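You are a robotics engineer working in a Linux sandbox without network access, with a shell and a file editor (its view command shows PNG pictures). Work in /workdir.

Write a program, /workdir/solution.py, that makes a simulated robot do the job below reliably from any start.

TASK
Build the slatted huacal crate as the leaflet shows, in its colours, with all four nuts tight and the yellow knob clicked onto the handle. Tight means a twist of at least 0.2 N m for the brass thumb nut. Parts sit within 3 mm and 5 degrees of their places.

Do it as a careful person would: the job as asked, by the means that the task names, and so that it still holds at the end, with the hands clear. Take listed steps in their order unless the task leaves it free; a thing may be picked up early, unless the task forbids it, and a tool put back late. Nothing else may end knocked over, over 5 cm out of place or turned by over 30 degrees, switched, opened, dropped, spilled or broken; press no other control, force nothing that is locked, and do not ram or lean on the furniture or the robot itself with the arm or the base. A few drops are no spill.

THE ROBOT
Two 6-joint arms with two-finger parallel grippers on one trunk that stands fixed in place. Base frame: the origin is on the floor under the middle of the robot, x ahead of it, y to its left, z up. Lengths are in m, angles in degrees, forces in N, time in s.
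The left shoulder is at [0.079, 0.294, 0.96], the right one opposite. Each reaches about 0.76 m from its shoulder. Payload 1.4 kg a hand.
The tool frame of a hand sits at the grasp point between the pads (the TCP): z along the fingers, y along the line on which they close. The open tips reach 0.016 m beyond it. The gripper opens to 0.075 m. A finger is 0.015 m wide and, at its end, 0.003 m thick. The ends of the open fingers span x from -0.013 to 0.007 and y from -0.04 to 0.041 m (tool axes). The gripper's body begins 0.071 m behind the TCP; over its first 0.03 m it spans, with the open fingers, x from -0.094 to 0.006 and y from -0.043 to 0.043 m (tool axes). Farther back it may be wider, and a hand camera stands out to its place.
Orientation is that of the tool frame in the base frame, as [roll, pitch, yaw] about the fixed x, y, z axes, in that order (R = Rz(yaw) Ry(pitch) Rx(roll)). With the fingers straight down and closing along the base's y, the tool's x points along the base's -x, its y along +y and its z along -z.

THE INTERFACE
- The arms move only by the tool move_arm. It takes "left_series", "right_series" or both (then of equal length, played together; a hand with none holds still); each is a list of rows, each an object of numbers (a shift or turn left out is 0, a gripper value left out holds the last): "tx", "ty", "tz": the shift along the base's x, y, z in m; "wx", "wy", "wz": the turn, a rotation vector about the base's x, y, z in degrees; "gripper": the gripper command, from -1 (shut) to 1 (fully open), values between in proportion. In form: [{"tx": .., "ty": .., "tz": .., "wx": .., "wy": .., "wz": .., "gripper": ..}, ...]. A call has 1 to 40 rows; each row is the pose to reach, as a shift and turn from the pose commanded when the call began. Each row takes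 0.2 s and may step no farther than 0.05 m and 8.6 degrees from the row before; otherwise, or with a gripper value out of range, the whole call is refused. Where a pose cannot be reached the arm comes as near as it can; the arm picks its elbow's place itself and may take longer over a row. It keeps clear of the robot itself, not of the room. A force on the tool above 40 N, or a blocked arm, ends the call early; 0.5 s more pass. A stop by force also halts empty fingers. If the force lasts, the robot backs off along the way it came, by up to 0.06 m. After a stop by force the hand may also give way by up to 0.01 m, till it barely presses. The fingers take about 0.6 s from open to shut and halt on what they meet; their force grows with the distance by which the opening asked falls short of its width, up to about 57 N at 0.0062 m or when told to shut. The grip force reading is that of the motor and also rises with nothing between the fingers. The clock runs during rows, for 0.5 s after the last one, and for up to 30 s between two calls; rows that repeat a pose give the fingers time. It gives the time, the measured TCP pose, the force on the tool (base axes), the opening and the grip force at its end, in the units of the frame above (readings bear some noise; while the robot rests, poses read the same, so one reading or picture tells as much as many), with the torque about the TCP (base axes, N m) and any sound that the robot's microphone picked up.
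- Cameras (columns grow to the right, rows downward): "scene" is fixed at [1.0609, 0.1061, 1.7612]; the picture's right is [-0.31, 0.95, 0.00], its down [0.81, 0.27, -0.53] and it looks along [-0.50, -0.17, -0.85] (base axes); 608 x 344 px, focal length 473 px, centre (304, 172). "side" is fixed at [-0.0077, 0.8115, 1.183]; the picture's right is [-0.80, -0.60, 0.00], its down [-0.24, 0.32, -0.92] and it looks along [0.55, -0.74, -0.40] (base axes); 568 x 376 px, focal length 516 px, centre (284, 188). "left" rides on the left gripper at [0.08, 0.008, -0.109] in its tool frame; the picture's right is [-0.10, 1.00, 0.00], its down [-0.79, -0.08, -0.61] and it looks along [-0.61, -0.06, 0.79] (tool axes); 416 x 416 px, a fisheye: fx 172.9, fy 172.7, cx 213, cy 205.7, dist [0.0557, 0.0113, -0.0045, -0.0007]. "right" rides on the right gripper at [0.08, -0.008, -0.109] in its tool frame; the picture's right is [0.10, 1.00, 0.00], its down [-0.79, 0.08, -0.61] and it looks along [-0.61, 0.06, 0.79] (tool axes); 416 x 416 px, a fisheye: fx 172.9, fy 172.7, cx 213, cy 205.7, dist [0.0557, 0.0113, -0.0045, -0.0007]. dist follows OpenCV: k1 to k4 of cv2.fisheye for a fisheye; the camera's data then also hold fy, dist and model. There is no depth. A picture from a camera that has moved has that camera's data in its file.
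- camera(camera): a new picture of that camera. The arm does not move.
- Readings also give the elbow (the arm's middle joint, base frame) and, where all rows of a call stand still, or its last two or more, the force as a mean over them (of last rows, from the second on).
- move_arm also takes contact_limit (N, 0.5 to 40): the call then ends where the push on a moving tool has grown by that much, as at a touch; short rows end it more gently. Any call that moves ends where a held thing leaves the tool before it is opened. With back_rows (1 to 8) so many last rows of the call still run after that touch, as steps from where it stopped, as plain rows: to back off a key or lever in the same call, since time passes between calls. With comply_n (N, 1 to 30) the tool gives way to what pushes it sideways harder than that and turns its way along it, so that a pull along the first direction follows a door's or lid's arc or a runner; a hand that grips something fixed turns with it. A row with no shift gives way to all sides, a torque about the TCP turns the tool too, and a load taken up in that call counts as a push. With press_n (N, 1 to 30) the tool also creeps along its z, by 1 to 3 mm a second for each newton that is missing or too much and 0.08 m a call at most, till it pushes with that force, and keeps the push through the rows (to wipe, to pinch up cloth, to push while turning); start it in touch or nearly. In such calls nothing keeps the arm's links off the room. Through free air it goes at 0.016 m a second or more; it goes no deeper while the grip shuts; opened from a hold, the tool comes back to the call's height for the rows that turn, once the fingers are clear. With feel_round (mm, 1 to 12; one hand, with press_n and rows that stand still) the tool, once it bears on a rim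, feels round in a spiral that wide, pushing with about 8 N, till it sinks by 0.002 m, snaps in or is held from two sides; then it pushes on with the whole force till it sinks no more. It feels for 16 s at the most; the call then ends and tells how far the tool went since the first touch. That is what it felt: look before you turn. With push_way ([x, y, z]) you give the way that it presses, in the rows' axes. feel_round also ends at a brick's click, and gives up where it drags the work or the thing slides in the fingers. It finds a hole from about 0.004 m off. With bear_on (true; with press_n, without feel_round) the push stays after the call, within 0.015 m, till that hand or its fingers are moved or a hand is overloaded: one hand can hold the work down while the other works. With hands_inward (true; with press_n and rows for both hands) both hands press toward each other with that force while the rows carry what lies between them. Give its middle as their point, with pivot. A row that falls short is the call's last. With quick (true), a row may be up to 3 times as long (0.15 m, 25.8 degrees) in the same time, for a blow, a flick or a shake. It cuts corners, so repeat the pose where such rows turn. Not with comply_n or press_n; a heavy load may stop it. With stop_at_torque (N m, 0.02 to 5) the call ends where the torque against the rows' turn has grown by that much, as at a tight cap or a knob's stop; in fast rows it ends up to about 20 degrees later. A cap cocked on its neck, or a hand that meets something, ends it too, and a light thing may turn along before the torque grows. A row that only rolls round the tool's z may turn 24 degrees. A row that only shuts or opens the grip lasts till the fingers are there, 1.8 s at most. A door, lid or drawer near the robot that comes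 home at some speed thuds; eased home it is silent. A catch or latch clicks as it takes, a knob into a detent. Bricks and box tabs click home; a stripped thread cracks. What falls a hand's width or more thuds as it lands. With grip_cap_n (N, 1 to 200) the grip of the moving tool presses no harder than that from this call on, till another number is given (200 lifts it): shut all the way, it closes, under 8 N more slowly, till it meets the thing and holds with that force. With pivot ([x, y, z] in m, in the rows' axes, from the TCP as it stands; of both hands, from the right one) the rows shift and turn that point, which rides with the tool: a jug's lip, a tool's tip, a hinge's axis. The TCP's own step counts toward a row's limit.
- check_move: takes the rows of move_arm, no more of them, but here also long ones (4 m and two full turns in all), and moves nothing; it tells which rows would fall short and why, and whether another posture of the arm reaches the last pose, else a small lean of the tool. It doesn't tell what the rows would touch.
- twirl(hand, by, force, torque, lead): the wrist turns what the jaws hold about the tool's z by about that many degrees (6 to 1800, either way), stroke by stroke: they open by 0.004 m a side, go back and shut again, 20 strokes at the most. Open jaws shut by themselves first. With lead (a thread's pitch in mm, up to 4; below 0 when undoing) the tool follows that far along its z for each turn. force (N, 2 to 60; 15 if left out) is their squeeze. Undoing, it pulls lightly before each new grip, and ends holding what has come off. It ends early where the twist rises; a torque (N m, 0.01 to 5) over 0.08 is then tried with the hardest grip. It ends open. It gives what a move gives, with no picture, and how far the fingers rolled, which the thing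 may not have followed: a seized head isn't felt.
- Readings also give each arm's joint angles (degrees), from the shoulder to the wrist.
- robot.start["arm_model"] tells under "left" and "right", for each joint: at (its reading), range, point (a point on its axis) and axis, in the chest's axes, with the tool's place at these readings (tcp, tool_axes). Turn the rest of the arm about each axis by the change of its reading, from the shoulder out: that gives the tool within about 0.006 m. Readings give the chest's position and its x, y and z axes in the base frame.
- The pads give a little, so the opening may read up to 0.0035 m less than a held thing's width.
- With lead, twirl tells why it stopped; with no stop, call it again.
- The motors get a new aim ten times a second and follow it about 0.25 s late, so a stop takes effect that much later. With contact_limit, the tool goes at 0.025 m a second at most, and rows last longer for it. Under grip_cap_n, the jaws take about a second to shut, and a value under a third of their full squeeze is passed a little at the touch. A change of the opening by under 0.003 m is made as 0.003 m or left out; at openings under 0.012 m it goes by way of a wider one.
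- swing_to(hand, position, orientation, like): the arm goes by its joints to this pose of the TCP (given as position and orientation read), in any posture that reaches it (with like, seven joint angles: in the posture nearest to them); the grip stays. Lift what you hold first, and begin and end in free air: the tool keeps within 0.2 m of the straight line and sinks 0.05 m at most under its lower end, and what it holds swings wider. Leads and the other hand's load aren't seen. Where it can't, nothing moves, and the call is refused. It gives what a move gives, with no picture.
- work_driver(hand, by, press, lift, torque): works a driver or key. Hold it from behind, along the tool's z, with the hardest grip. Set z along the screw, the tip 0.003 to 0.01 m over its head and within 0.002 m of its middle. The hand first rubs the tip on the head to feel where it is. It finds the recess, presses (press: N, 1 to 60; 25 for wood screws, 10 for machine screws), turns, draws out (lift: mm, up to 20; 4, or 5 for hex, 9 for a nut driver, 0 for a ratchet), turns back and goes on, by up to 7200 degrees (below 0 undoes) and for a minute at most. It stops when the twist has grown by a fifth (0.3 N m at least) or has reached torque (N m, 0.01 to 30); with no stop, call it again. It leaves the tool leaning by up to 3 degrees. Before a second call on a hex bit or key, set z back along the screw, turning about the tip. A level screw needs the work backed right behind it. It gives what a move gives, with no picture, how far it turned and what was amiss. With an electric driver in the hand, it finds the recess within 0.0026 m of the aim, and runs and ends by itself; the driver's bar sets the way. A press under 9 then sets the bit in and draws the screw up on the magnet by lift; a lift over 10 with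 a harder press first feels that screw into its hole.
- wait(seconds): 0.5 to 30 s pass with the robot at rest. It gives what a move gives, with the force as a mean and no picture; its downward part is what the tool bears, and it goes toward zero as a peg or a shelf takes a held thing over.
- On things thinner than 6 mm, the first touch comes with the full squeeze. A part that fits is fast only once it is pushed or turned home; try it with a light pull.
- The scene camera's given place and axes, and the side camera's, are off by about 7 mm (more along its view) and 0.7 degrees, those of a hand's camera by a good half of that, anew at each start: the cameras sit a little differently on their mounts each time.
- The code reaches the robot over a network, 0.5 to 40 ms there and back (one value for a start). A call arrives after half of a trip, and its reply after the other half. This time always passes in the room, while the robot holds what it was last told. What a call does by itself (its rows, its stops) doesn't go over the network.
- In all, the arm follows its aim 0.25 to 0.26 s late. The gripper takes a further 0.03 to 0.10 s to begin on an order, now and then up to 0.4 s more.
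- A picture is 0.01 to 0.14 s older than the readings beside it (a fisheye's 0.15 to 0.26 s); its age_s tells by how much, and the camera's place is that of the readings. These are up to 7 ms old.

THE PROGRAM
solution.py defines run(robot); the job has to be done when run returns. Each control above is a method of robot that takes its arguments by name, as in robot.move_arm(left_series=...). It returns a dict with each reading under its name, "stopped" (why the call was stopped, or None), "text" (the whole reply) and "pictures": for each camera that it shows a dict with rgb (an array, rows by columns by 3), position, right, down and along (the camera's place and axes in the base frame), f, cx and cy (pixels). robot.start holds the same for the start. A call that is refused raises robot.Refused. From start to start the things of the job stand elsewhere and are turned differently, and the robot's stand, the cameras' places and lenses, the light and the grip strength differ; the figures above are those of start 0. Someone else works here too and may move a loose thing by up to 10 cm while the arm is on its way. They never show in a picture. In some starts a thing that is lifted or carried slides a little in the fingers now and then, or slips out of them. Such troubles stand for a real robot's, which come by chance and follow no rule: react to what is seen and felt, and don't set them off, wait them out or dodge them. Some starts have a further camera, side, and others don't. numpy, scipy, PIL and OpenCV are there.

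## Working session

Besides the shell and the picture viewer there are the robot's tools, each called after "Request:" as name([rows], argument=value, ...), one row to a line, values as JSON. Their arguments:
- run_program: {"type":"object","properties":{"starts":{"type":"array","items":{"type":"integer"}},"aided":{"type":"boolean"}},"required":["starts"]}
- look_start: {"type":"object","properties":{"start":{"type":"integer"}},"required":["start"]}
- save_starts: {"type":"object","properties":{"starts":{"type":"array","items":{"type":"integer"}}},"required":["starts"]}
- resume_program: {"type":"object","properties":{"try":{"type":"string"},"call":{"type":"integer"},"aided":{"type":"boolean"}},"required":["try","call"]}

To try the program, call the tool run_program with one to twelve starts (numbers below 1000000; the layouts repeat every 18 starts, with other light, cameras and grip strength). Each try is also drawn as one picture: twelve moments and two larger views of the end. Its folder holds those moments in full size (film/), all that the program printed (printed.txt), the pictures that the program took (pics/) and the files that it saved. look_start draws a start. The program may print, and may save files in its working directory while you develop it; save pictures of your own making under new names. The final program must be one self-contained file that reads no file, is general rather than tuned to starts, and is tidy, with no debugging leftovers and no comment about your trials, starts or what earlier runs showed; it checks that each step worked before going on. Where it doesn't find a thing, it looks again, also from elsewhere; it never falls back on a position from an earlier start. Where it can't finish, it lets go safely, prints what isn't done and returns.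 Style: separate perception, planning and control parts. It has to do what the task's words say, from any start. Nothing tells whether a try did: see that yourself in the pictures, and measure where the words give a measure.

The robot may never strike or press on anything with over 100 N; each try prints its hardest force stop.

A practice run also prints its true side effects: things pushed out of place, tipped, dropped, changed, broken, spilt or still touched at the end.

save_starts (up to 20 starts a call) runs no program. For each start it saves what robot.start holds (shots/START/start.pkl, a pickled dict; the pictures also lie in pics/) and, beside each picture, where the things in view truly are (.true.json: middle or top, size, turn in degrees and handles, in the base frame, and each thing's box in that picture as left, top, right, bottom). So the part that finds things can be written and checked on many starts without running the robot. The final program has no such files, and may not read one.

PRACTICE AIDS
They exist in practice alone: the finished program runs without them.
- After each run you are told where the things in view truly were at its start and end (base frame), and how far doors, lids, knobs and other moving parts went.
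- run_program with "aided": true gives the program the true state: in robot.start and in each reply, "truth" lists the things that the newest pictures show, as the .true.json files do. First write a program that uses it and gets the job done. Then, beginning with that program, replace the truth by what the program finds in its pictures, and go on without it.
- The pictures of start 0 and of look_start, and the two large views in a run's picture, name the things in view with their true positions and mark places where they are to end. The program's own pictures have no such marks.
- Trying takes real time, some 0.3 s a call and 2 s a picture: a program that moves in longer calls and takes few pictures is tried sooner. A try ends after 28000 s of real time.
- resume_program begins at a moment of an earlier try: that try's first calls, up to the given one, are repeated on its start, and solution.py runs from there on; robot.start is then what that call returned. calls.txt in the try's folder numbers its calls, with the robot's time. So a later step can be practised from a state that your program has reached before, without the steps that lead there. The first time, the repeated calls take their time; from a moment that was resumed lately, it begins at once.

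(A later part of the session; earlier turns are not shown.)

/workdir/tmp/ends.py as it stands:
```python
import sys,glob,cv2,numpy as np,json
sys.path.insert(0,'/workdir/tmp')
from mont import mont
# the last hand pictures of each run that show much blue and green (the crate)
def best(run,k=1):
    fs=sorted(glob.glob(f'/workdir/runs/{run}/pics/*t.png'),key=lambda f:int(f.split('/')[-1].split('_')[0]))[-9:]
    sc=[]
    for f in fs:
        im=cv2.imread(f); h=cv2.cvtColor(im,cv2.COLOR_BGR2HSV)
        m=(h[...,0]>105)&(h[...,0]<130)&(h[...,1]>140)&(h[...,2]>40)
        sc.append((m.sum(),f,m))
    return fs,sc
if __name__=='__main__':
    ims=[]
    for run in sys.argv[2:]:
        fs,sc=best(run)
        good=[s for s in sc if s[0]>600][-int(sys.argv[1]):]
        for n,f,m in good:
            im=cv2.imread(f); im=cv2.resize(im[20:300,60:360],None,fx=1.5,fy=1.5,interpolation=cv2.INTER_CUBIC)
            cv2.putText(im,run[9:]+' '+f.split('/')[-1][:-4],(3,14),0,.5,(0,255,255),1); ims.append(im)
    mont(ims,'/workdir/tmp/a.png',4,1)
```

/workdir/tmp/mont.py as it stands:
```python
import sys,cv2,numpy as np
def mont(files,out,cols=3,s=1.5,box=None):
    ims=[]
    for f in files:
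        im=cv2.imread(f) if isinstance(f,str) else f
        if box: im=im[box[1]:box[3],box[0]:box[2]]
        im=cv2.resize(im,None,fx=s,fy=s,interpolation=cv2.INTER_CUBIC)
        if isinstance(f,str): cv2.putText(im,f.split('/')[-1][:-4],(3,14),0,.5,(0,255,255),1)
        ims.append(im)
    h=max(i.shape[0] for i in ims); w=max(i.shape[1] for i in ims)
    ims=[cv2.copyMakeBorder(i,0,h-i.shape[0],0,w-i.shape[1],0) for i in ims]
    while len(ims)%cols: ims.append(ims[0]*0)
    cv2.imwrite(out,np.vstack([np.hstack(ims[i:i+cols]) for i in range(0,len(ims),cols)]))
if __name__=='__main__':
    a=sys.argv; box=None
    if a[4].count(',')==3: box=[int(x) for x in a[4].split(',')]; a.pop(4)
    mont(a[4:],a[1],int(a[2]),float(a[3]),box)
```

Request:
run_program(starts=[102,103,104,105,106,107,108,109,110,111,112,113])

```text
start 102: the program ran to its end; ended at 2524 s after 1610 calls; force stops 0; side effects: none; picture: runs/035_start102/film.png
truly, at the start (base frame, m): huacal floor middle [0.56, 0.05, 0.803], turned -90.0 degrees; short slat middle [0.677, 0.12, 0.747], turned 92.0 degrees; short slat middle [0.61, -0.132, 0.747], turned -20.0 degrees; red slat middle [0.599, 0.38, 0.747], turned 2.0 degrees; red slat middle [0.45, 0.214, 0.747], turned 6.0 degrees; short slat middle [0.374, -0.293, 0.747], turned 63.0 degrees; short slat middle [0.346, -0.026, 0.747], turned 104.0 degrees; white slat middle [0.548, 0.27, 0.747], turned 4.0 degrees; white slat middle [0.588, 0.432, 0.747], turned 3.0 degrees; short slat middle [0.691, -0.312, 0.747], turned -19.0 degrees; short slat middle [0.552, -0.389, 0.747], turned -12.0 degrees; green slat middle [0.465, 0.581, 0.747], turned 17.0 degrees; green slat middle [0.522, 0.327, 0.747],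 turned 6.0 degrees; blue handle end middle [0.468, -0.499, 0.773], turned -47.0 degrees; blue handle end middle [0.466, -0.238, 0.773], turned 86.0 degrees; wooden handle rod middle [0.422, 0.0, 0.758], turned 176.0 degrees
truly, at the end (base frame, m): huacal floor middle [0.378, 0.25, 0.803], turned -91.0 degrees; short slat middle [0.378, 0.344, 0.819], turned 179.0 degrees; short slat middle [0.379, 0.345, 0.791], turned -1.0 degrees; red slat middle [0.441, 0.248, 0.777], turned -91.0 degrees; red slat middle [0.317, 0.25, 0.777], turned -90.0 degrees; short slat middle [0.377, 0.156, 0.791], turned -1.0 degrees; short slat middle [0.38, 0.345, 0.763], turned 179.0 degrees; white slat middle [0.317, 0.249, 0.805], turned -91.0 degrees; white slat middle [0.44, 0.249, 0.805], turned -91.0 degrees; short slat middle [0.377, 0.155, 0.819], turned -1.0 degrees; short slat middle [0.377, 0.155, 0.763], turned 0.0 degrees; green slat middle [0.441, 0.248, 0.833], turned -91.0 degrees; green slat middle [0.317, 0.249, 0.833], turned -91.0 degrees; blue handle end middle [0.378, 0.155, 0.873], turned -1.0 degrees; blue handle end middle [0.38, 0.345, 0.873], turned 179.0 degrees; wooden handle rod middle [0.378, 0.248, 0.889], turned 180.0 degrees
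The crate is built.

start 103: the program ran to its end; ended at 2339 s after 1465 calls; force stops 0; side effects: none; picture: runs/035_start103/film.png
truly, at the start (base frame, m): huacal floor middle [0.52, -0.04, 0.803], turned -90.0 degrees; short slat middle [0.544, -0.184, 0.747], turned 3.0 degrees; short slat middle [0.489, -0.348, 0.747], turned -16.0 degrees; red slat middle [0.515, 0.274, 0.747], turned 0.0 degrees; red slat middle [0.568, 0.112, 0.747], turned 1.0 degrees; short slat middle [0.538, -0.429, 0.747], turned -179.0 degrees; short slat middle [0.519, -0.275, 0.747], turned 171.0 degrees; white slat middle [0.52, 0.167, 0.747], turned -3.0 degrees; white slat middle [0.582, 0.337, 0.747], turned 166.0 degrees; short slat middle [0.586, -0.553, 0.747], turned 164.0 degrees; short slat middle [0.523, -0.472, 0.747], turned 1.0 degrees; green slat middle [0.549, 0.477, 0.747], turned 144.0 degrees; green slat middle [0.418, 0.218, 0.747], turned -179.0 degrees; blue handle end middle [0.325, -0.402, 0.773], turned 76.0 degrees; blue handle end middle [0.311, -0.164, 0.773], turned 74.0 degrees; wooden handle rod middle [0.394, -0.132, 0.758], turned -172.0 degrees
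truly, at the end (base frame, m): huacal floor middle [0.384, 0.11, 0.803], turned -92.0 degrees; short slat middle [0.38, 0.016, 0.791], turned -2.0 degrees; short slat middle [0.388, 0.204, 0.763], turned -2.0 degrees; red slat middle [0.446, 0.107, 0.777], turned -92.0 degrees; red slat middle [0.322, 0.112, 0.777], turned -92.0 degrees; short slat middle [0.387, 0.205, 0.791], turned 178.0 degrees; short slat middle [0.381, 0.015, 0.763], turned 178.0 degrees; white slat middle [0.446, 0.107, 0.805], turned -92.0 degrees; white slat middle [0.322, 0.113, 0.805], turned 88.0 degrees; short slat middle [0.387, 0.205, 0.819], turned 178.0 degrees; short slat middle [0.38, 0.015, 0.819], turned -2.0 degrees; green slat middle [0.446, 0.107, 0.833], turned 88.0 degrees; green slat middle [0.322, 0.111, 0.833], turned 88.0 degrees; blue handle end middle [0.38, 0.015, 0.873], turned 178.0 degrees; blue handle end middle [0.388, 0.205, 0.873], turned 178.0 degrees; wooden handle rod middle [0.384, 0.107, 0.889], turned 178.0 degrees
Setback: the left arm was stopped: stopped in row 10 (left hand): the held thing left the tool; the commanded pose is now the measured one
Setback: the left arm was stopped: out of reach
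The crate is built.

start 104: the program ran to its end; ended at 2782 s after 1825 calls; force stops 1, the hardest at 40 N; side effects: none; picture: runs/035_start104/film.png
truly, at the start (base frame, m): huacal floor middle [0.637, -0.163, 0.803], turned -168.0 degrees; short slat middle [0.38, -0.391, 0.747], turned -94.0 degrees; short slat middle [0.603, -0.341, 0.747], turned 1.0 degrees; red slat middle [0.58, 0.216, 0.747], turned 4.0 degrees; red slat middle [0.549, -0.001, 0.747], turned -160.0 degrees; short slat middle [0.713, -0.586, 0.747], turned 128.0 degrees; short slat middle [0.406, -0.57, 0.747], turned -96.0 degrees; white slat middle [0.487, 0.124, 0.747], turned 176.0 degrees; white slat middle [0.518, 0.293, 0.747], turned 177.0 degrees; short slat middle [0.694, -0.383, 0.747], turned 1.0 degrees; short slat middle [0.549, -0.452, 0.747], turned -11.0 degrees; green slat middle [0.696, 0.39, 0.747], turned 170.0 degrees; green slat middle [0.565, 0.171, 0.747], turned 0.0 degrees; blue handle end middle [0.43, -0.364, 0.773], turned -87.0 degrees; blue handle end middle [0.479, -0.324, 0.773], turned -86.0 degrees; wooden handle rod middle [0.376, -0.087, 0.758], turned -163.0 degrees
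truly, at the end (base frame, m): huacal floor middle [0.391, 0.153, 0.803], turned 85.0 degrees; short slat middle [0.4, 0.248, 0.791], turned -5.0 degrees; short slat middle [0.382, 0.06, 0.791], turned -5.0 degrees; red slat middle [0.452, 0.148, 0.777], turned -95.0 degrees; red slat middle [0.33, 0.158, 0.777], turned 85.0 degrees; short slat middle [0.399, 0.248, 0.819], turned 175.0 degrees; short slat middle [0.383, 0.058, 0.763], turned -4.0 degrees; white slat middle [0.452, 0.148, 0.805], turned 85.0 degrees; white slat middle [0.33, 0.159, 0.805], turned 85.0 degrees; short slat middle [0.383, 0.059, 0.819], turned -5.0 degrees; short slat middle [0.399, 0.248, 0.763], turned -5.0 degrees; green slat middle [0.453, 0.148, 0.833], turned 86.0 degrees; green slat middle [0.33, 0.158, 0.833], turned -95.0 degrees; blue handle end middle [0.383, 0.059, 0.873], turned -5.0 degrees; blue handle end middle [0.4, 0.248, 0.873], turned -5.0 degrees; wooden handle rod middle [0.391, 0.151, 0.889], turned 175.0 degrees
Setback: the right arm was stopped: stopped in row 2 (right hand): the force on the tool passed its limit at 40 N (the readings are from after the stop); the commanded pose is now the measured one
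Setback: the left arm was stopped: stopped in row 5 (left hand): the held thing left the tool; the commanded pose is now the measured one
Setback: the grasp on the nut part failed
Setback: the nut part is not where it was
Setback: the grasp on the nut part failed
Setback: the grasp on the nut part failed
Setback: the grasp on the nut part failed
Setback: the grasp on the nut part failed
Setback: the grasp on the nut part failed
Setback: the nut part is not where it was
Setback: the floor part is not where it was
The crate is built.

start 105: the program ran to its end; ended at 2300 s after 1467 calls; force stops 0; side effects: none; picture: runs/035_start105/film.png
truly, at the start (base frame, m): huacal floor middle [0.536, 0.128, 0.803], turned -90.0 degrees; short slat middle [0.587, -0.046, 0.747], turned -153.0 degrees; short slat middle [0.31, -0.416, 0.747], turned 91.0 degrees; red slat middle [0.551, 0.389, 0.747], turned 18.0 degrees; red slat middle [0.513, 0.268, 0.747], turned 1.0 degrees; short slat middle [0.288, -0.015, 0.747], turned -83.0 degrees; short slat middle [0.46, -0.416, 0.747], turned 162.0 degrees; white slat middle [0.519, 0.312, 0.747], turned -2.0 degrees; white slat middle [0.527, 0.476, 0.747], turned -7.0 degrees; short slat middle [0.656, -0.264, 0.747], turned -27.0 degrees; short slat middle [0.52, -0.258, 0.747], turned -103.0 degrees; green slat middle [0.52, 0.536, 0.747], turned -1.0 degrees; green slat middle [0.265, 0.394, 0.747], turned -92.0 degrees; blue handle end middle [0.456, -0.221, 0.773], turned -82.0 degrees; blue handle end middle [0.4, -0.167, 0.773], turned -87.0 degrees; wooden handle rod middle [0.382, 0.067, 0.758], turned -157.0 degrees
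truly, at the end (base frame, m): huacal floor middle [0.38, -0.175, 0.803], turned -90.0 degrees; short slat middle [0.38, -0.269, 0.819], turned 180.0 degrees; short slat middle [0.381, -0.08, 0.763], turned 180.0 degrees; red slat middle [0.442, -0.175, 0.777], turned -90.0 degrees; red slat middle [0.318, -0.175, 0.777], turned -89.0 degrees; short slat middle [0.38, -0.08, 0.791], turned 180.0 degrees; short slat middle [0.38, -0.269, 0.763], turned 180.0 degrees; white slat middle [0.319, -0.176, 0.805], turned -90.0 degrees; white slat middle [0.442, -0.175, 0.805], turned -90.0 degrees; short slat middle [0.381, -0.08, 0.819], turned 0.0 degrees; short slat middle [0.379, -0.269, 0.791], turned -180.0 degrees; green slat middle [0.442, -0.175, 0.833], turned -90.0 degrees; green slat middle [0.319, -0.176, 0.833], turned 90.0 degrees; blue handle end middle [0.38, -0.269, 0.873], turned 0.0 degrees; blue handle end middle [0.381, -0.079, 0.873], turned 180.0 degrees; wooden handle rod middle [0.38, -0.178, 0.889], turned 180.0 degrees
The crate is built.

start 106: the program ran to its end; ended at 2287 s after 1466 calls; force stops 0; side effects: none; picture: runs/035_start106/film.png
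truly, at the start (base frame, m): huacal floor middle [0.536, 0.087, 0.803], turned 36.0 degrees; short slat middle [0.295, -0.118, 0.747], turned 69.0 degrees; short slat middle [0.557, -0.164, 0.747], turned 7.0 degrees; red slat middle [0.513, 0.423, 0.747], turned 2.0 degrees; red slat middle [0.576, 0.268, 0.747], turned 173.0 degrees; short slat middle [0.639, -0.424, 0.747], turned 44.0 degrees; short slat middle [0.569, -0.223, 0.747], turned -5.0 degrees; white slat middle [0.515, 0.318, 0.747], turned 0.0 degrees; white slat middle [0.515, 0.477, 0.747], turned 0.0 degrees; short slat middle [0.571, -0.271, 0.747], turned 0.0 degrees; short slat middle [0.58, -0.318, 0.747], turned 5.0 degrees; green slat middle [0.529, 0.613, 0.747], turned -161.0 degrees; green slat middle [0.492, 0.36, 0.747], turned -2.0 degrees; blue handle end middle [0.402, -0.12, 0.773], turned -121.0 degrees; blue handle end middle [0.421, -0.346, 0.773], turned 96.0 degrees; wooden handle rod middle [0.341, 0.207, 0.758], turned -177.0 degrees
truly, at the end (base frame, m): huacal floor middle [0.37, -0.04, 0.803], turned 89.0 degrees; short slat middle [0.37, -0.134, 0.763], turned 0.0 degrees; short slat middle [0.369, -0.134, 0.791], turned -1.0 degrees; red slat middle [0.308, -0.038, 0.777], turned -91.0 degrees; red slat middle [0.433, -0.04, 0.777], turned 90.0 degrees; short slat middle [0.371, 0.055, 0.819], turned -1.0 degrees; short slat middle [0.372, 0.056, 0.791], turned -1.0 degrees; white slat middle [0.309, -0.038, 0.805], turned -91.0 degrees; white slat middle [0.432, -0.041, 0.805], turned -90.0 degrees; short slat middle [0.372, 0.056, 0.763], turned -1.0 degrees; short slat middle [0.369, -0.134, 0.819], turned -1.0 degrees; green slat middle [0.432, -0.041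, 0.833], turned 90.0 degrees; green slat middle [0.309, -0.04, 0.833], turned -90.0 degrees; blue handle end middle [0.371, 0.055, 0.873], turned 179.0 degrees; blue handle end middle [0.369, -0.134, 0.873], turned 179.0 degrees; wooden handle rod middle [0.37, -0.044, 0.889], turned 180.0 degrees
Setback: the white part is not where it was
The crate is built.

start 107: the program ran to its end; ended at 2438 s after 1535 calls; force stops 0; side effects: none; picture: runs/035_start107/film.png
truly, at the start (base frame, m): huacal floor middle [0.536, -0.055, 0.803], turned -42.0 degrees; short slat middle [0.533, -0.211, 0.747], turned 3.0 degrees; short slat middle [0.561, -0.282, 0.747], turned -5.0 degrees; red slat middle [0.458, 0.266, 0.747], turned 0.0 degrees; red slat middle [0.553, 0.112, 0.747], turned 1.0 degrees; short slat middle [0.552, -0.436, 0.747], turned 171.0 degrees; short slat middle [0.634, -0.377, 0.747], turned 2.0 degrees; white slat middle [0.502, 0.163, 0.747], turned -3.0 degrees; white slat middle [0.454, 0.311, 0.747], turned 0.0 degrees; short slat middle [0.537, -0.553, 0.747], turned -116.0 degrees; short slat middle [0.311, -0.444, 0.747], turned -74.0 degrees; green slat middle [0.441, 0.496, 0.747], turned 141.0 degrees; green slat middle [0.505, 0.217, 0.747], turned 2.0 degrees; blue handle end middle [0.336, -0.261, 0.773], turned 66.0 degrees; blue handle end middle [0.436, -0.329, 0.773], turned -83.0 degrees; wooden handle rod middle [0.363, 0.031, 0.758], turned -179.0 degrees
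truly, at the end (base frame, m): huacal floor middle [0.374, -0.208, 0.803], turned -91.0 degrees; short slat middle [0.375, -0.114, 0.763], turned -1.0 degrees; short slat middle [0.372, -0.303, 0.791], turned -1.0 degrees; red slat middle [0.436, -0.21, 0.777], turned -91.0 degrees; red slat middle [0.312, -0.207, 0.777], turned -91.0 degrees; short slat middle [0.376, -0.114, 0.791], turned 178.0 degrees; short slat middle [0.373, -0.303, 0.819], turned -1.0 degrees; white slat middle [0.313, -0.208, 0.805], turned -91.0 degrees; white slat middle [0.436, -0.21, 0.805], turned -91.0 degrees; short slat middle [0.376, -0.113, 0.819], turned -1.0 degrees; short slat middle [0.372, -0.304, 0.763], turned -1.0 degrees; green slat middle [0.313, -0.208, 0.833], turned 89.0 degrees; green slat middle [0.437, -0.209, 0.833], turned -91.0 degrees; blue handle end middle [0.376, -0.113, 0.873], turned 179.0 degrees; blue handle end middle [0.372, -0.303, 0.873], turned -1.0 degrees; wooden handle rod middle [0.374, -0.212, 0.889], turned 178.0 degrees
Setback: the nut part is not where it was
Setback: the right arm was stopped: stopped in row 6 (right hand): the held thing left the tool; the commanded pose is now the measured one
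Setback: the right arm was stopped: stopped in row 3 (right hand): the held thing left the tool; the commanded pose is now the measured one
The crate is built.

start 108: the program ran to its end; ended at 2423 s after 1581 calls; force stops 0; side effects: none; picture: runs/035_start108/film.png
truly, at the start (base frame, m): huacal floor middle [0.626, -0.023, 0.803], turned 158.0 degrees; short slat middle [0.557, -0.194, 0.747], turned -10.0 degrees; short slat middle [0.665, -0.287, 0.747], turned 3.0 degrees; red slat middle [0.585, 0.278, 0.747], turned 2.0 degrees; red slat middle [0.565, 0.115, 0.747], turned 0.0 degrees; short slat middle [0.679, -0.33, 0.747], turned 180.0 degrees; short slat middle [0.6, -0.374, 0.747], turned 0.0 degrees; white slat middle [0.579, 0.165, 0.747], turned 3.0 degrees; white slat middle [0.55, 0.326, 0.747], turned -1.0 degrees; short slat middle [0.423, -0.298, 0.747], turned 178.0 degrees; short slat middle [0.523, -0.511, 0.747], turned 34.0 degrees; green slat middle [0.562, 0.407, 0.747], turned 3.0 degrees; green slat middle [0.565, 0.221, 0.747], turned 0.0 degrees; blue handle end middle [0.374, -0.446, 0.773], turned -76.0 degrees; blue handle end middle [0.595, -0.601, 0.773], turned 1.0 degrees; wooden handle rod middle [0.413, -0.071, 0.758], turned 168.0 degrees
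truly, at the end (base frame, m): huacal floor middle [0.386, 0.168, 0.803], turned 88.0 degrees; short slat middle [0.39, 0.264, 0.763], turned -2.0 degrees; short slat middle [0.382, 0.074, 0.819], turned -2.0 degrees; red slat middle [0.448, 0.165, 0.777], turned -91.0 degrees; red slat middle [0.325, 0.169, 0.777], turned -92.0 degrees; short slat middle [0.388, 0.264, 0.819], turned 178.0 degrees; short slat middle [0.389, 0.263, 0.791], turned -2.0 degrees; white slat middle [0.448, 0.165, 0.805], turned -92.0 degrees; white slat middle [0.324, 0.17, 0.805], turned -92.0 degrees; short slat middle [0.383, 0.073, 0.763], turned 178.0 degrees; short slat middle [0.382, 0.074, 0.791], turned -2.0 degrees; green slat middle [0.449, 0.166, 0.833], turned -92.0 degrees; green slat middle [0.325, 0.17, 0.833], turned -92.0 degrees; blue handle end middle [0.383, 0.074, 0.873], turned -2.0 degrees; blue handle end middle [0.389, 0.263, 0.873], turned -2.0 degrees; wooden handle rod middle [0.386, 0.166, 0.889], turned 178.0 degrees
The crate is built.

start 109: the program ran to its end; ended at 2254 s after 1458 calls; force stops 0; side effects: none; picture: runs/035_start109/film.png
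truly, at the start (base frame, m): huacal floor middle [0.43, -0.036, 0.803], turned -88.0 degrees; short slat middle [0.547, -0.049, 0.747], turned 89.0 degrees; short slat middle [0.527, -0.292, 0.747], turned -6.0 degrees; red slat middle [0.596, 0.294, 0.747], turned -1.0 degrees; red slat middle [0.511, 0.118, 0.747], turned -179.0 degrees; short slat middle [0.515, -0.205, 0.747], turned -24.0 degrees; short slat middle [0.558, -0.47, 0.747], turned 23.0 degrees; white slat middle [0.241, -0.002, 0.747], turned 87.0 degrees; white slat middle [0.346, 0.318, 0.747], turned 7.0 degrees; short slat middle [0.303, -0.457, 0.747], turned -104.0 degrees; short slat middle [0.542, -0.593, 0.747], turned 32.0 degrees; green slat middle [0.515, 0.412, 0.747], turned 4.0 degrees; green slat middle [0.413, 0.236, 0.747], turned -1.0 degrees; blue handle end middle [0.276, -0.273, 0.773], turned 146.0 degrees; blue handle end middle [0.381, -0.306, 0.773], turned -83.0 degrees; wooden handle rod middle [0.309, -0.051, 0.758], turned -180.0 degrees
truly, at the end (base frame, m): huacal floor middle [0.387, 0.185, 0.803], turned -94.0 degrees; short slat middle [0.381, 0.09, 0.819], turned -4.0 degrees; short slat middle [0.381, 0.09, 0.763], turned -4.0 degrees; red slat middle [0.325, 0.188, 0.777], turned -93.0 degrees; red slat middle [0.449, 0.18, 0.777], turned 86.0 degrees; short slat middle [0.393, 0.279, 0.763], turned -4.0 degrees; short slat middle [0.393, 0.279, 0.791], turned -4.0 degrees; white slat middle [0.449, 0.181, 0.805], turned 86.0 degrees; white slat middle [0.325, 0.188, 0.805], turned -94.0 degrees; short slat middle [0.381, 0.09, 0.791], turned -4.0 degrees; short slat middle [0.393, 0.279, 0.819], turned -4.0 degrees; green slat middle [0.324, 0.188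, 0.833], turned -94.0 degrees; green slat middle [0.449, 0.18, 0.833], turned -93.0 degrees; blue handle end middle [0.393, 0.279, 0.873], turned 176.0 degrees; blue handle end middle [0.38, 0.091, 0.873], turned -3.0 degrees; wooden handle rod middle [0.386, 0.183, 0.889], turned 177.0 degrees
Setback: the nut part is not where it was
The crate is built.

start 110: the program ran to its end; ended at 2547 s after 1658 calls; force stops 0; side effects: none; picture: runs/035_start110/film.png
truly, at the start (base frame, m): huacal floor middle [0.482, -0.116, 0.803], turned -91.0 degrees; short slat middle [0.32, -0.347, 0.747], turned 114.0 degrees; short slat middle [0.651, -0.305, 0.747], turned 12.0 degrees; red slat middle [0.495, 0.195, 0.747], turned 9.0 degrees; red slat middle [0.577, 0.044, 0.747], turned 175.0 degrees; short slat middle [0.563, -0.402, 0.747], turned 155.0 degrees; short slat middle [0.484, -0.619, 0.747], turned 96.0 degrees; white slat middle [0.546, 0.126, 0.747], turned -7.0 degrees; white slat middle [0.529, 0.252, 0.747], turned 2.0 degrees; short slat middle [0.635, -0.617, 0.747], turned -176.0 degrees; short slat middle [0.65, -0.493, 0.747], turned -170.0 degrees; green slat middle [0.571, 0.331, 0.747], turned -19.0 degrees; green slat middle [0.293, 0.158, 0.747], turned 92.0 degrees; blue handle end middle [0.339, -0.476, 0.773], turned 170.0 degrees; blue handle end middle [0.432, -0.331, 0.773], turned -84.0 degrees; wooden handle rod middle [0.362, -0.116, 0.758], turned 175.0 degrees
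truly, at the end (base frame, m): huacal floor middle [0.384, 0.125, 0.803], turned -93.0 degrees; short slat middle [0.381, 0.03, 0.763], turned 177.0 degrees; short slat middle [0.389, 0.22, 0.791], turned -3.0 degrees; red slat middle [0.446, 0.122, 0.777], turned -92.0 degrees; red slat middle [0.323, 0.128, 0.777], turned 87.0 degrees; short slat middle [0.389, 0.22, 0.763], turned 177.0 degrees; short slat middle [0.38, 0.031, 0.791], turned 177.0 degrees; white slat middle [0.322, 0.128, 0.805], turned -92.0 degrees; white slat middle [0.447, 0.122, 0.805], turned -93.0 degrees; short slat middle [0.389, 0.221, 0.819], turned 177.0 degrees; short slat middle [0.379, 0.03, 0.819], turned 177.0 degrees; green slat middle [0.447, 0.121, 0.833], turned -92.0 degrees; green slat middle [0.322, 0.128, 0.833], turned 87.0 degrees; blue handle end middle [0.379, 0.031, 0.873], turned 177.0 degrees; blue handle end middle [0.389, 0.22, 0.873], turned -3.0 degrees; wooden handle rod middle [0.384, 0.123, 0.889], turned 178.0 degrees
Setback: the nut part is not where it was
The crate is built.

start 111: the program ran to its end; ended at 2544 s after 1603 calls; force stops 0; side effects: none; picture: runs/035_start111/film.png
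truly, at the start (base frame, m): huacal floor middle [0.47, 0.098, 0.803], turned -93.0 degrees; short slat middle [0.606, 0.126, 0.747], turned -80.0 degrees; short slat middle [0.563, -0.045, 0.747], turned 177.0 degrees; red slat middle [0.536, 0.447, 0.747], turned -15.0 degrees; red slat middle [0.619, 0.3, 0.747], turned 7.0 degrees; short slat middle [0.501, -0.11, 0.747], turned 166.0 degrees; short slat middle [0.524, -0.175, 0.747], turned -7.0 degrees; white slat middle [0.246, 0.254, 0.747], turned 82.0 degrees; white slat middle [0.565, 0.625, 0.747], turned -13.0 degrees; short slat middle [0.479, -0.226, 0.747], turned 0.0 degrees; short slat middle [0.503, -0.387, 0.747], turned -123.0 degrees; green slat middle [0.478, 0.537, 0.747], turned 1.0 degrees; green slat middle [0.472, 0.373, 0.747], turned 0.0 degrees; blue handle end middle [0.351, -0.366, 0.773], turned 31.0 degrees; blue handle end middle [0.311, -0.095, 0.773], turned -94.0 degrees; wooden handle rod middle [0.325, 0.178, 0.758], turned 174.0 degrees
truly, at the end (base frame, m): huacal floor middle [0.374, -0.07, 0.803], turned -92.0 degrees; short slat middle [0.377, 0.024, 0.819], turned -2.0 degrees; short slat middle [0.371, -0.165, 0.819], turned 178.0 degrees; red slat middle [0.312, -0.068, 0.777], turned -92.0 degrees; red slat middle [0.436, -0.073, 0.777], turned -92.0 degrees; short slat middle [0.371, -0.164, 0.791], turned 178.0 degrees; short slat middle [0.372, -0.165, 0.763], turned -2.0 degrees; white slat middle [0.313, -0.069, 0.805], turned 88.0 degrees; white slat middle [0.436, -0.073, 0.805], turned -92.0 degrees; short slat middle [0.378, 0.025, 0.791], turned -2.0 degrees; short slat middle [0.377, 0.025, 0.763], turned 178.0 degrees; green slat middle [0.436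, -0.072, 0.833], turned -92.0 degrees; green slat middle [0.313, -0.069, 0.833], turned -92.0 degrees; blue handle end middle [0.372, -0.164, 0.873], turned 178.0 degrees; blue handle end middle [0.378, 0.024, 0.873], turned 178.0 degrees; wooden handle rod middle [0.374, -0.075, 0.889], turned 178.0 degrees
Setback: the right arm was stopped: stopped in row 16 (right hand): the held thing left the tool; the commanded pose is now the measured one
The crate is built.

start 112: the program ran to its end; ended at 2483 s after 1552 calls; force stops 0; side effects: none; picture: runs/035_start112/film.png
truly, at the start (base frame, m): huacal floor middle [0.565, -0.076, 0.803], turned 87.0 degrees; short slat middle [0.524, -0.215, 0.747], turned 2.0 degrees; short slat middle [0.586, -0.303, 0.747], turned 19.0 degrees; red slat middle [0.492, 0.272, 0.747], turned 7.0 degrees; red slat middle [0.44, 0.178, 0.747], turned 1.0 degrees; short slat middle [0.387, -0.417, 0.747], turned -99.0 degrees; short slat middle [0.51, -0.435, 0.747], turned 147.0 degrees; white slat middle [0.672, 0.176, 0.747], turned -103.0 degrees; white slat middle [0.495, 0.335, 0.747], turned 5.0 degrees; short slat middle [0.718, -0.501, 0.747], turned 58.0 degrees; short slat middle [0.367, -0.57, 0.747], turned 47.0 degrees; green slat middle [0.538, 0.475, 0.747], turned -157.0 degrees; green slat middle [0.515, 0.221, 0.747], turned 0.0 degrees; blue handle end middle [0.306, -0.395, 0.773], turned 75.0 degrees; blue handle end middle [0.302, -0.218, 0.773], turned 104.0 degrees; wooden handle rod middle [0.38, -0.109, 0.758], turned -177.0 degrees
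truly, at the end (base frame, m): huacal floor middle [0.391, 0.132, 0.803], turned 88.0 degrees; short slat middle [0.396, 0.227, 0.791], turned -3.0 degrees; short slat middle [0.388, 0.038, 0.819], turned -2.0 degrees; red slat middle [0.454, 0.13, 0.777], turned -92.0 degrees; red slat middle [0.33, 0.136, 0.777], turned -92.0 degrees; short slat middle [0.396, 0.228, 0.763], turned -2.0 degrees; short slat middle [0.388, 0.037, 0.763], turned 178.0 degrees; white slat middle [0.453, 0.13, 0.805], turned 87.0 degrees; white slat middle [0.33, 0.134, 0.805], turned -92.0 degrees; short slat middle [0.395, 0.228, 0.819], turned -3.0 degrees; short slat middle [0.388, 0.038, 0.791], turned 178.0 degrees; green slat middle [0.453, 0.13, 0.833], turned 88.0 degrees; green slat middle [0.329, 0.134, 0.833], turned -92.0 degrees; blue handle end middle [0.387, 0.038, 0.873], turned 178.0 degrees; blue handle end middle [0.395, 0.228, 0.873], turned -2.0 degrees; wooden handle rod middle [0.391, 0.13, 0.889], turned -2.0 degrees
Setback: the nut part is not where it was
The crate is built.

start 113: the program ran to its end; ended at 4338 s after 2748 calls; force stops 0; side effects: none; picture: runs/035_start113/film.png
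truly, at the start (base frame, m): huacal floor middle [0.507, -0.003, 0.803], turned -88.0 degrees; short slat middle [0.544, -0.148, 0.747], turned 3.0 degrees; short slat middle [0.524, -0.22, 0.747], turned 2.0 degrees; red slat middle [0.507, 0.352, 0.747], turned 8.0 degrees; red slat middle [0.502, 0.158, 0.747], turned 177.0 degrees; short slat middle [0.584, -0.315, 0.747], turned -19.0 degrees; short slat middle [0.587, -0.385, 0.747], turned 176.0 degrees; white slat middle [0.515, 0.221, 0.747], turned 5.0 degrees; white slat middle [0.298, 0.423, 0.747], turned 95.0 degrees; short slat middle [0.383, -0.469, 0.747], turned -67.0 degrees; short slat middle [0.551, -0.45, 0.747], turned 7.0 degrees; green slat middle [0.499, 0.443, 0.747], turned -5.0 degrees; green slat middle [0.51, 0.272, 0.747], turned 1.0 degrees; blue handle end middle [0.353, -0.309, 0.773], turned 160.0 degrees; blue handle end middle [0.295, -0.152, 0.773], turned -91.0 degrees; wooden handle rod middle [0.393, -0.006, 0.758], turned -180.0 degrees
truly, at the end (base frame, m): huacal floor middle [0.392, 0.046, 0.803], turned -89.0 degrees; short slat middle [0.394, -0.048, 0.791], turned 1.0 degrees; short slat middle [0.39, 0.142, 0.763], turned 1.0 degrees; red slat middle [0.454, 0.047, 0.777], turned -89.0 degrees; red slat middle [0.331, 0.045, 0.777], turned 91.0 degrees; short slat middle [0.394, -0.048, 0.819], turned 1.0 degrees; short slat middle [0.391, 0.141, 0.819], turned -179.0 degrees; white slat middle [0.33, 0.045, 0.805], turned -89.0 degrees; white slat middle [0.454, 0.047, 0.805], turned -89.0 degrees; short slat middle [0.394, -0.048, 0.763], turned 1.0 degrees; short slat middle [0.391, 0.142, 0.791], turned 1.0 degrees; green slat middle [0.331, 0.044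, 0.833], turned -89.0 degrees; green slat middle [0.455, 0.047, 0.833], turned -89.0 degrees; blue handle end middle [0.394, -0.048, 0.873], turned -179.0 degrees; blue handle end middle [0.391, 0.141, 0.873], turned -179.0 degrees; wooden handle rod middle [0.504, -0.361, 0.749], turned 48.0 degrees
Setback: the floor part is not where it was
Setback: the rod would not go into an eye
Setback: the rod would not go into an eye
Setback: the right arm was stopped: stopped in row 7 (right hand): the force on the tool changed by as much as was asked; the commanded pose now lies on the row's line, as far along as the tool got
Setback: the rod would not go into an eye
Setback: the rod would not go into an eye
Setback: the right arm was stopped: stopped in row 4 (right hand): the force on the tool changed by as much as was asked; the commanded pose now lies on the row's line, as far along as the tool got
Setback: the right arm was stopped: stopped in row 6 (right hand): the force on the tool changed by as much as was asked; the commanded pose now lies on the row's line, as far along as the tool got
Setback: the rod would not go into an eye
Setback: the rod would not go into an eye
Not done: the handle rod, the knob, putting the rod's rest back.
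```

```bash
cd /workdir && md5sum solution.py && python3 tmp/ends.py 1 $(for s in 102 103 104 105 106 107 108 109 110 111 112; do echo 035_start$s; done); ls runs/035_start113; wc -l solution.py; ls src
```

```text
fd0ec8d3c2fd07988c5e88758c1c14e7  solution.py
calls.txt
film
film.png
pics
printed.txt
solution.py
3016 solution.py
a_geometry.py
b_kinematics.py
c_parts.py
d_vision.py
e_detect.py
f_world.py
g_plan.py
h_control.py
i_skills.py
j_job.py
```

```bash
cd /workdir && cat runs/035_start113/printed.txt; wc -l runs/035_start113/calls.txt; for s in 102 103 104 105 106 107 108 109 110 111 112 113; do echo -n "$s: "; grep -c -i "snap" runs/035_start$s/calls.txt; done; tail -5 runs/035_start113/calls.txt | cut -c1-300
```

```text
Setback: the floor part is not where it was
Setback: the rod would not go into an eye
Setback: the rod would not go into an eye
Setback: the right arm was stopped: stopped in row 7 (right hand): the force on the tool changed by as much as was asked; the commanded pose now lies on the row's line, as far along as the tool got
Setback: the rod would not go into an eye
Setback: the rod would not go into an eye
Setback: the right arm was stopped: stopped in row 4 (right hand): the force on the tool changed by as much as was asked; the commanded pose now lies on the row's line, as far along as the tool got
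Setback: the right arm was stopped: stopped in row 6 (right hand): the force on the tool changed by as much as was asked; the commanded pose now lies on the row's line, as far along as the tool got
Setback: the rod would not go into an eye
Setback: the rod would not go into an eye
Not done: the handle rod, the knob, putting the rod's rest back.
2748 runs/035_start113/calls.txt
102: 0
103: 0
104: 0
105: 0
106: 0
107: 0
108: 0
109: 0
110: 0
111: 0
112: 0
113: 0
2744 4333.7 s move_arm
2745 4335.1 s move_arm
2746 4335.1 s camera
2747 4337.4 s move_arm
2748 4338.4 s move_arm
```

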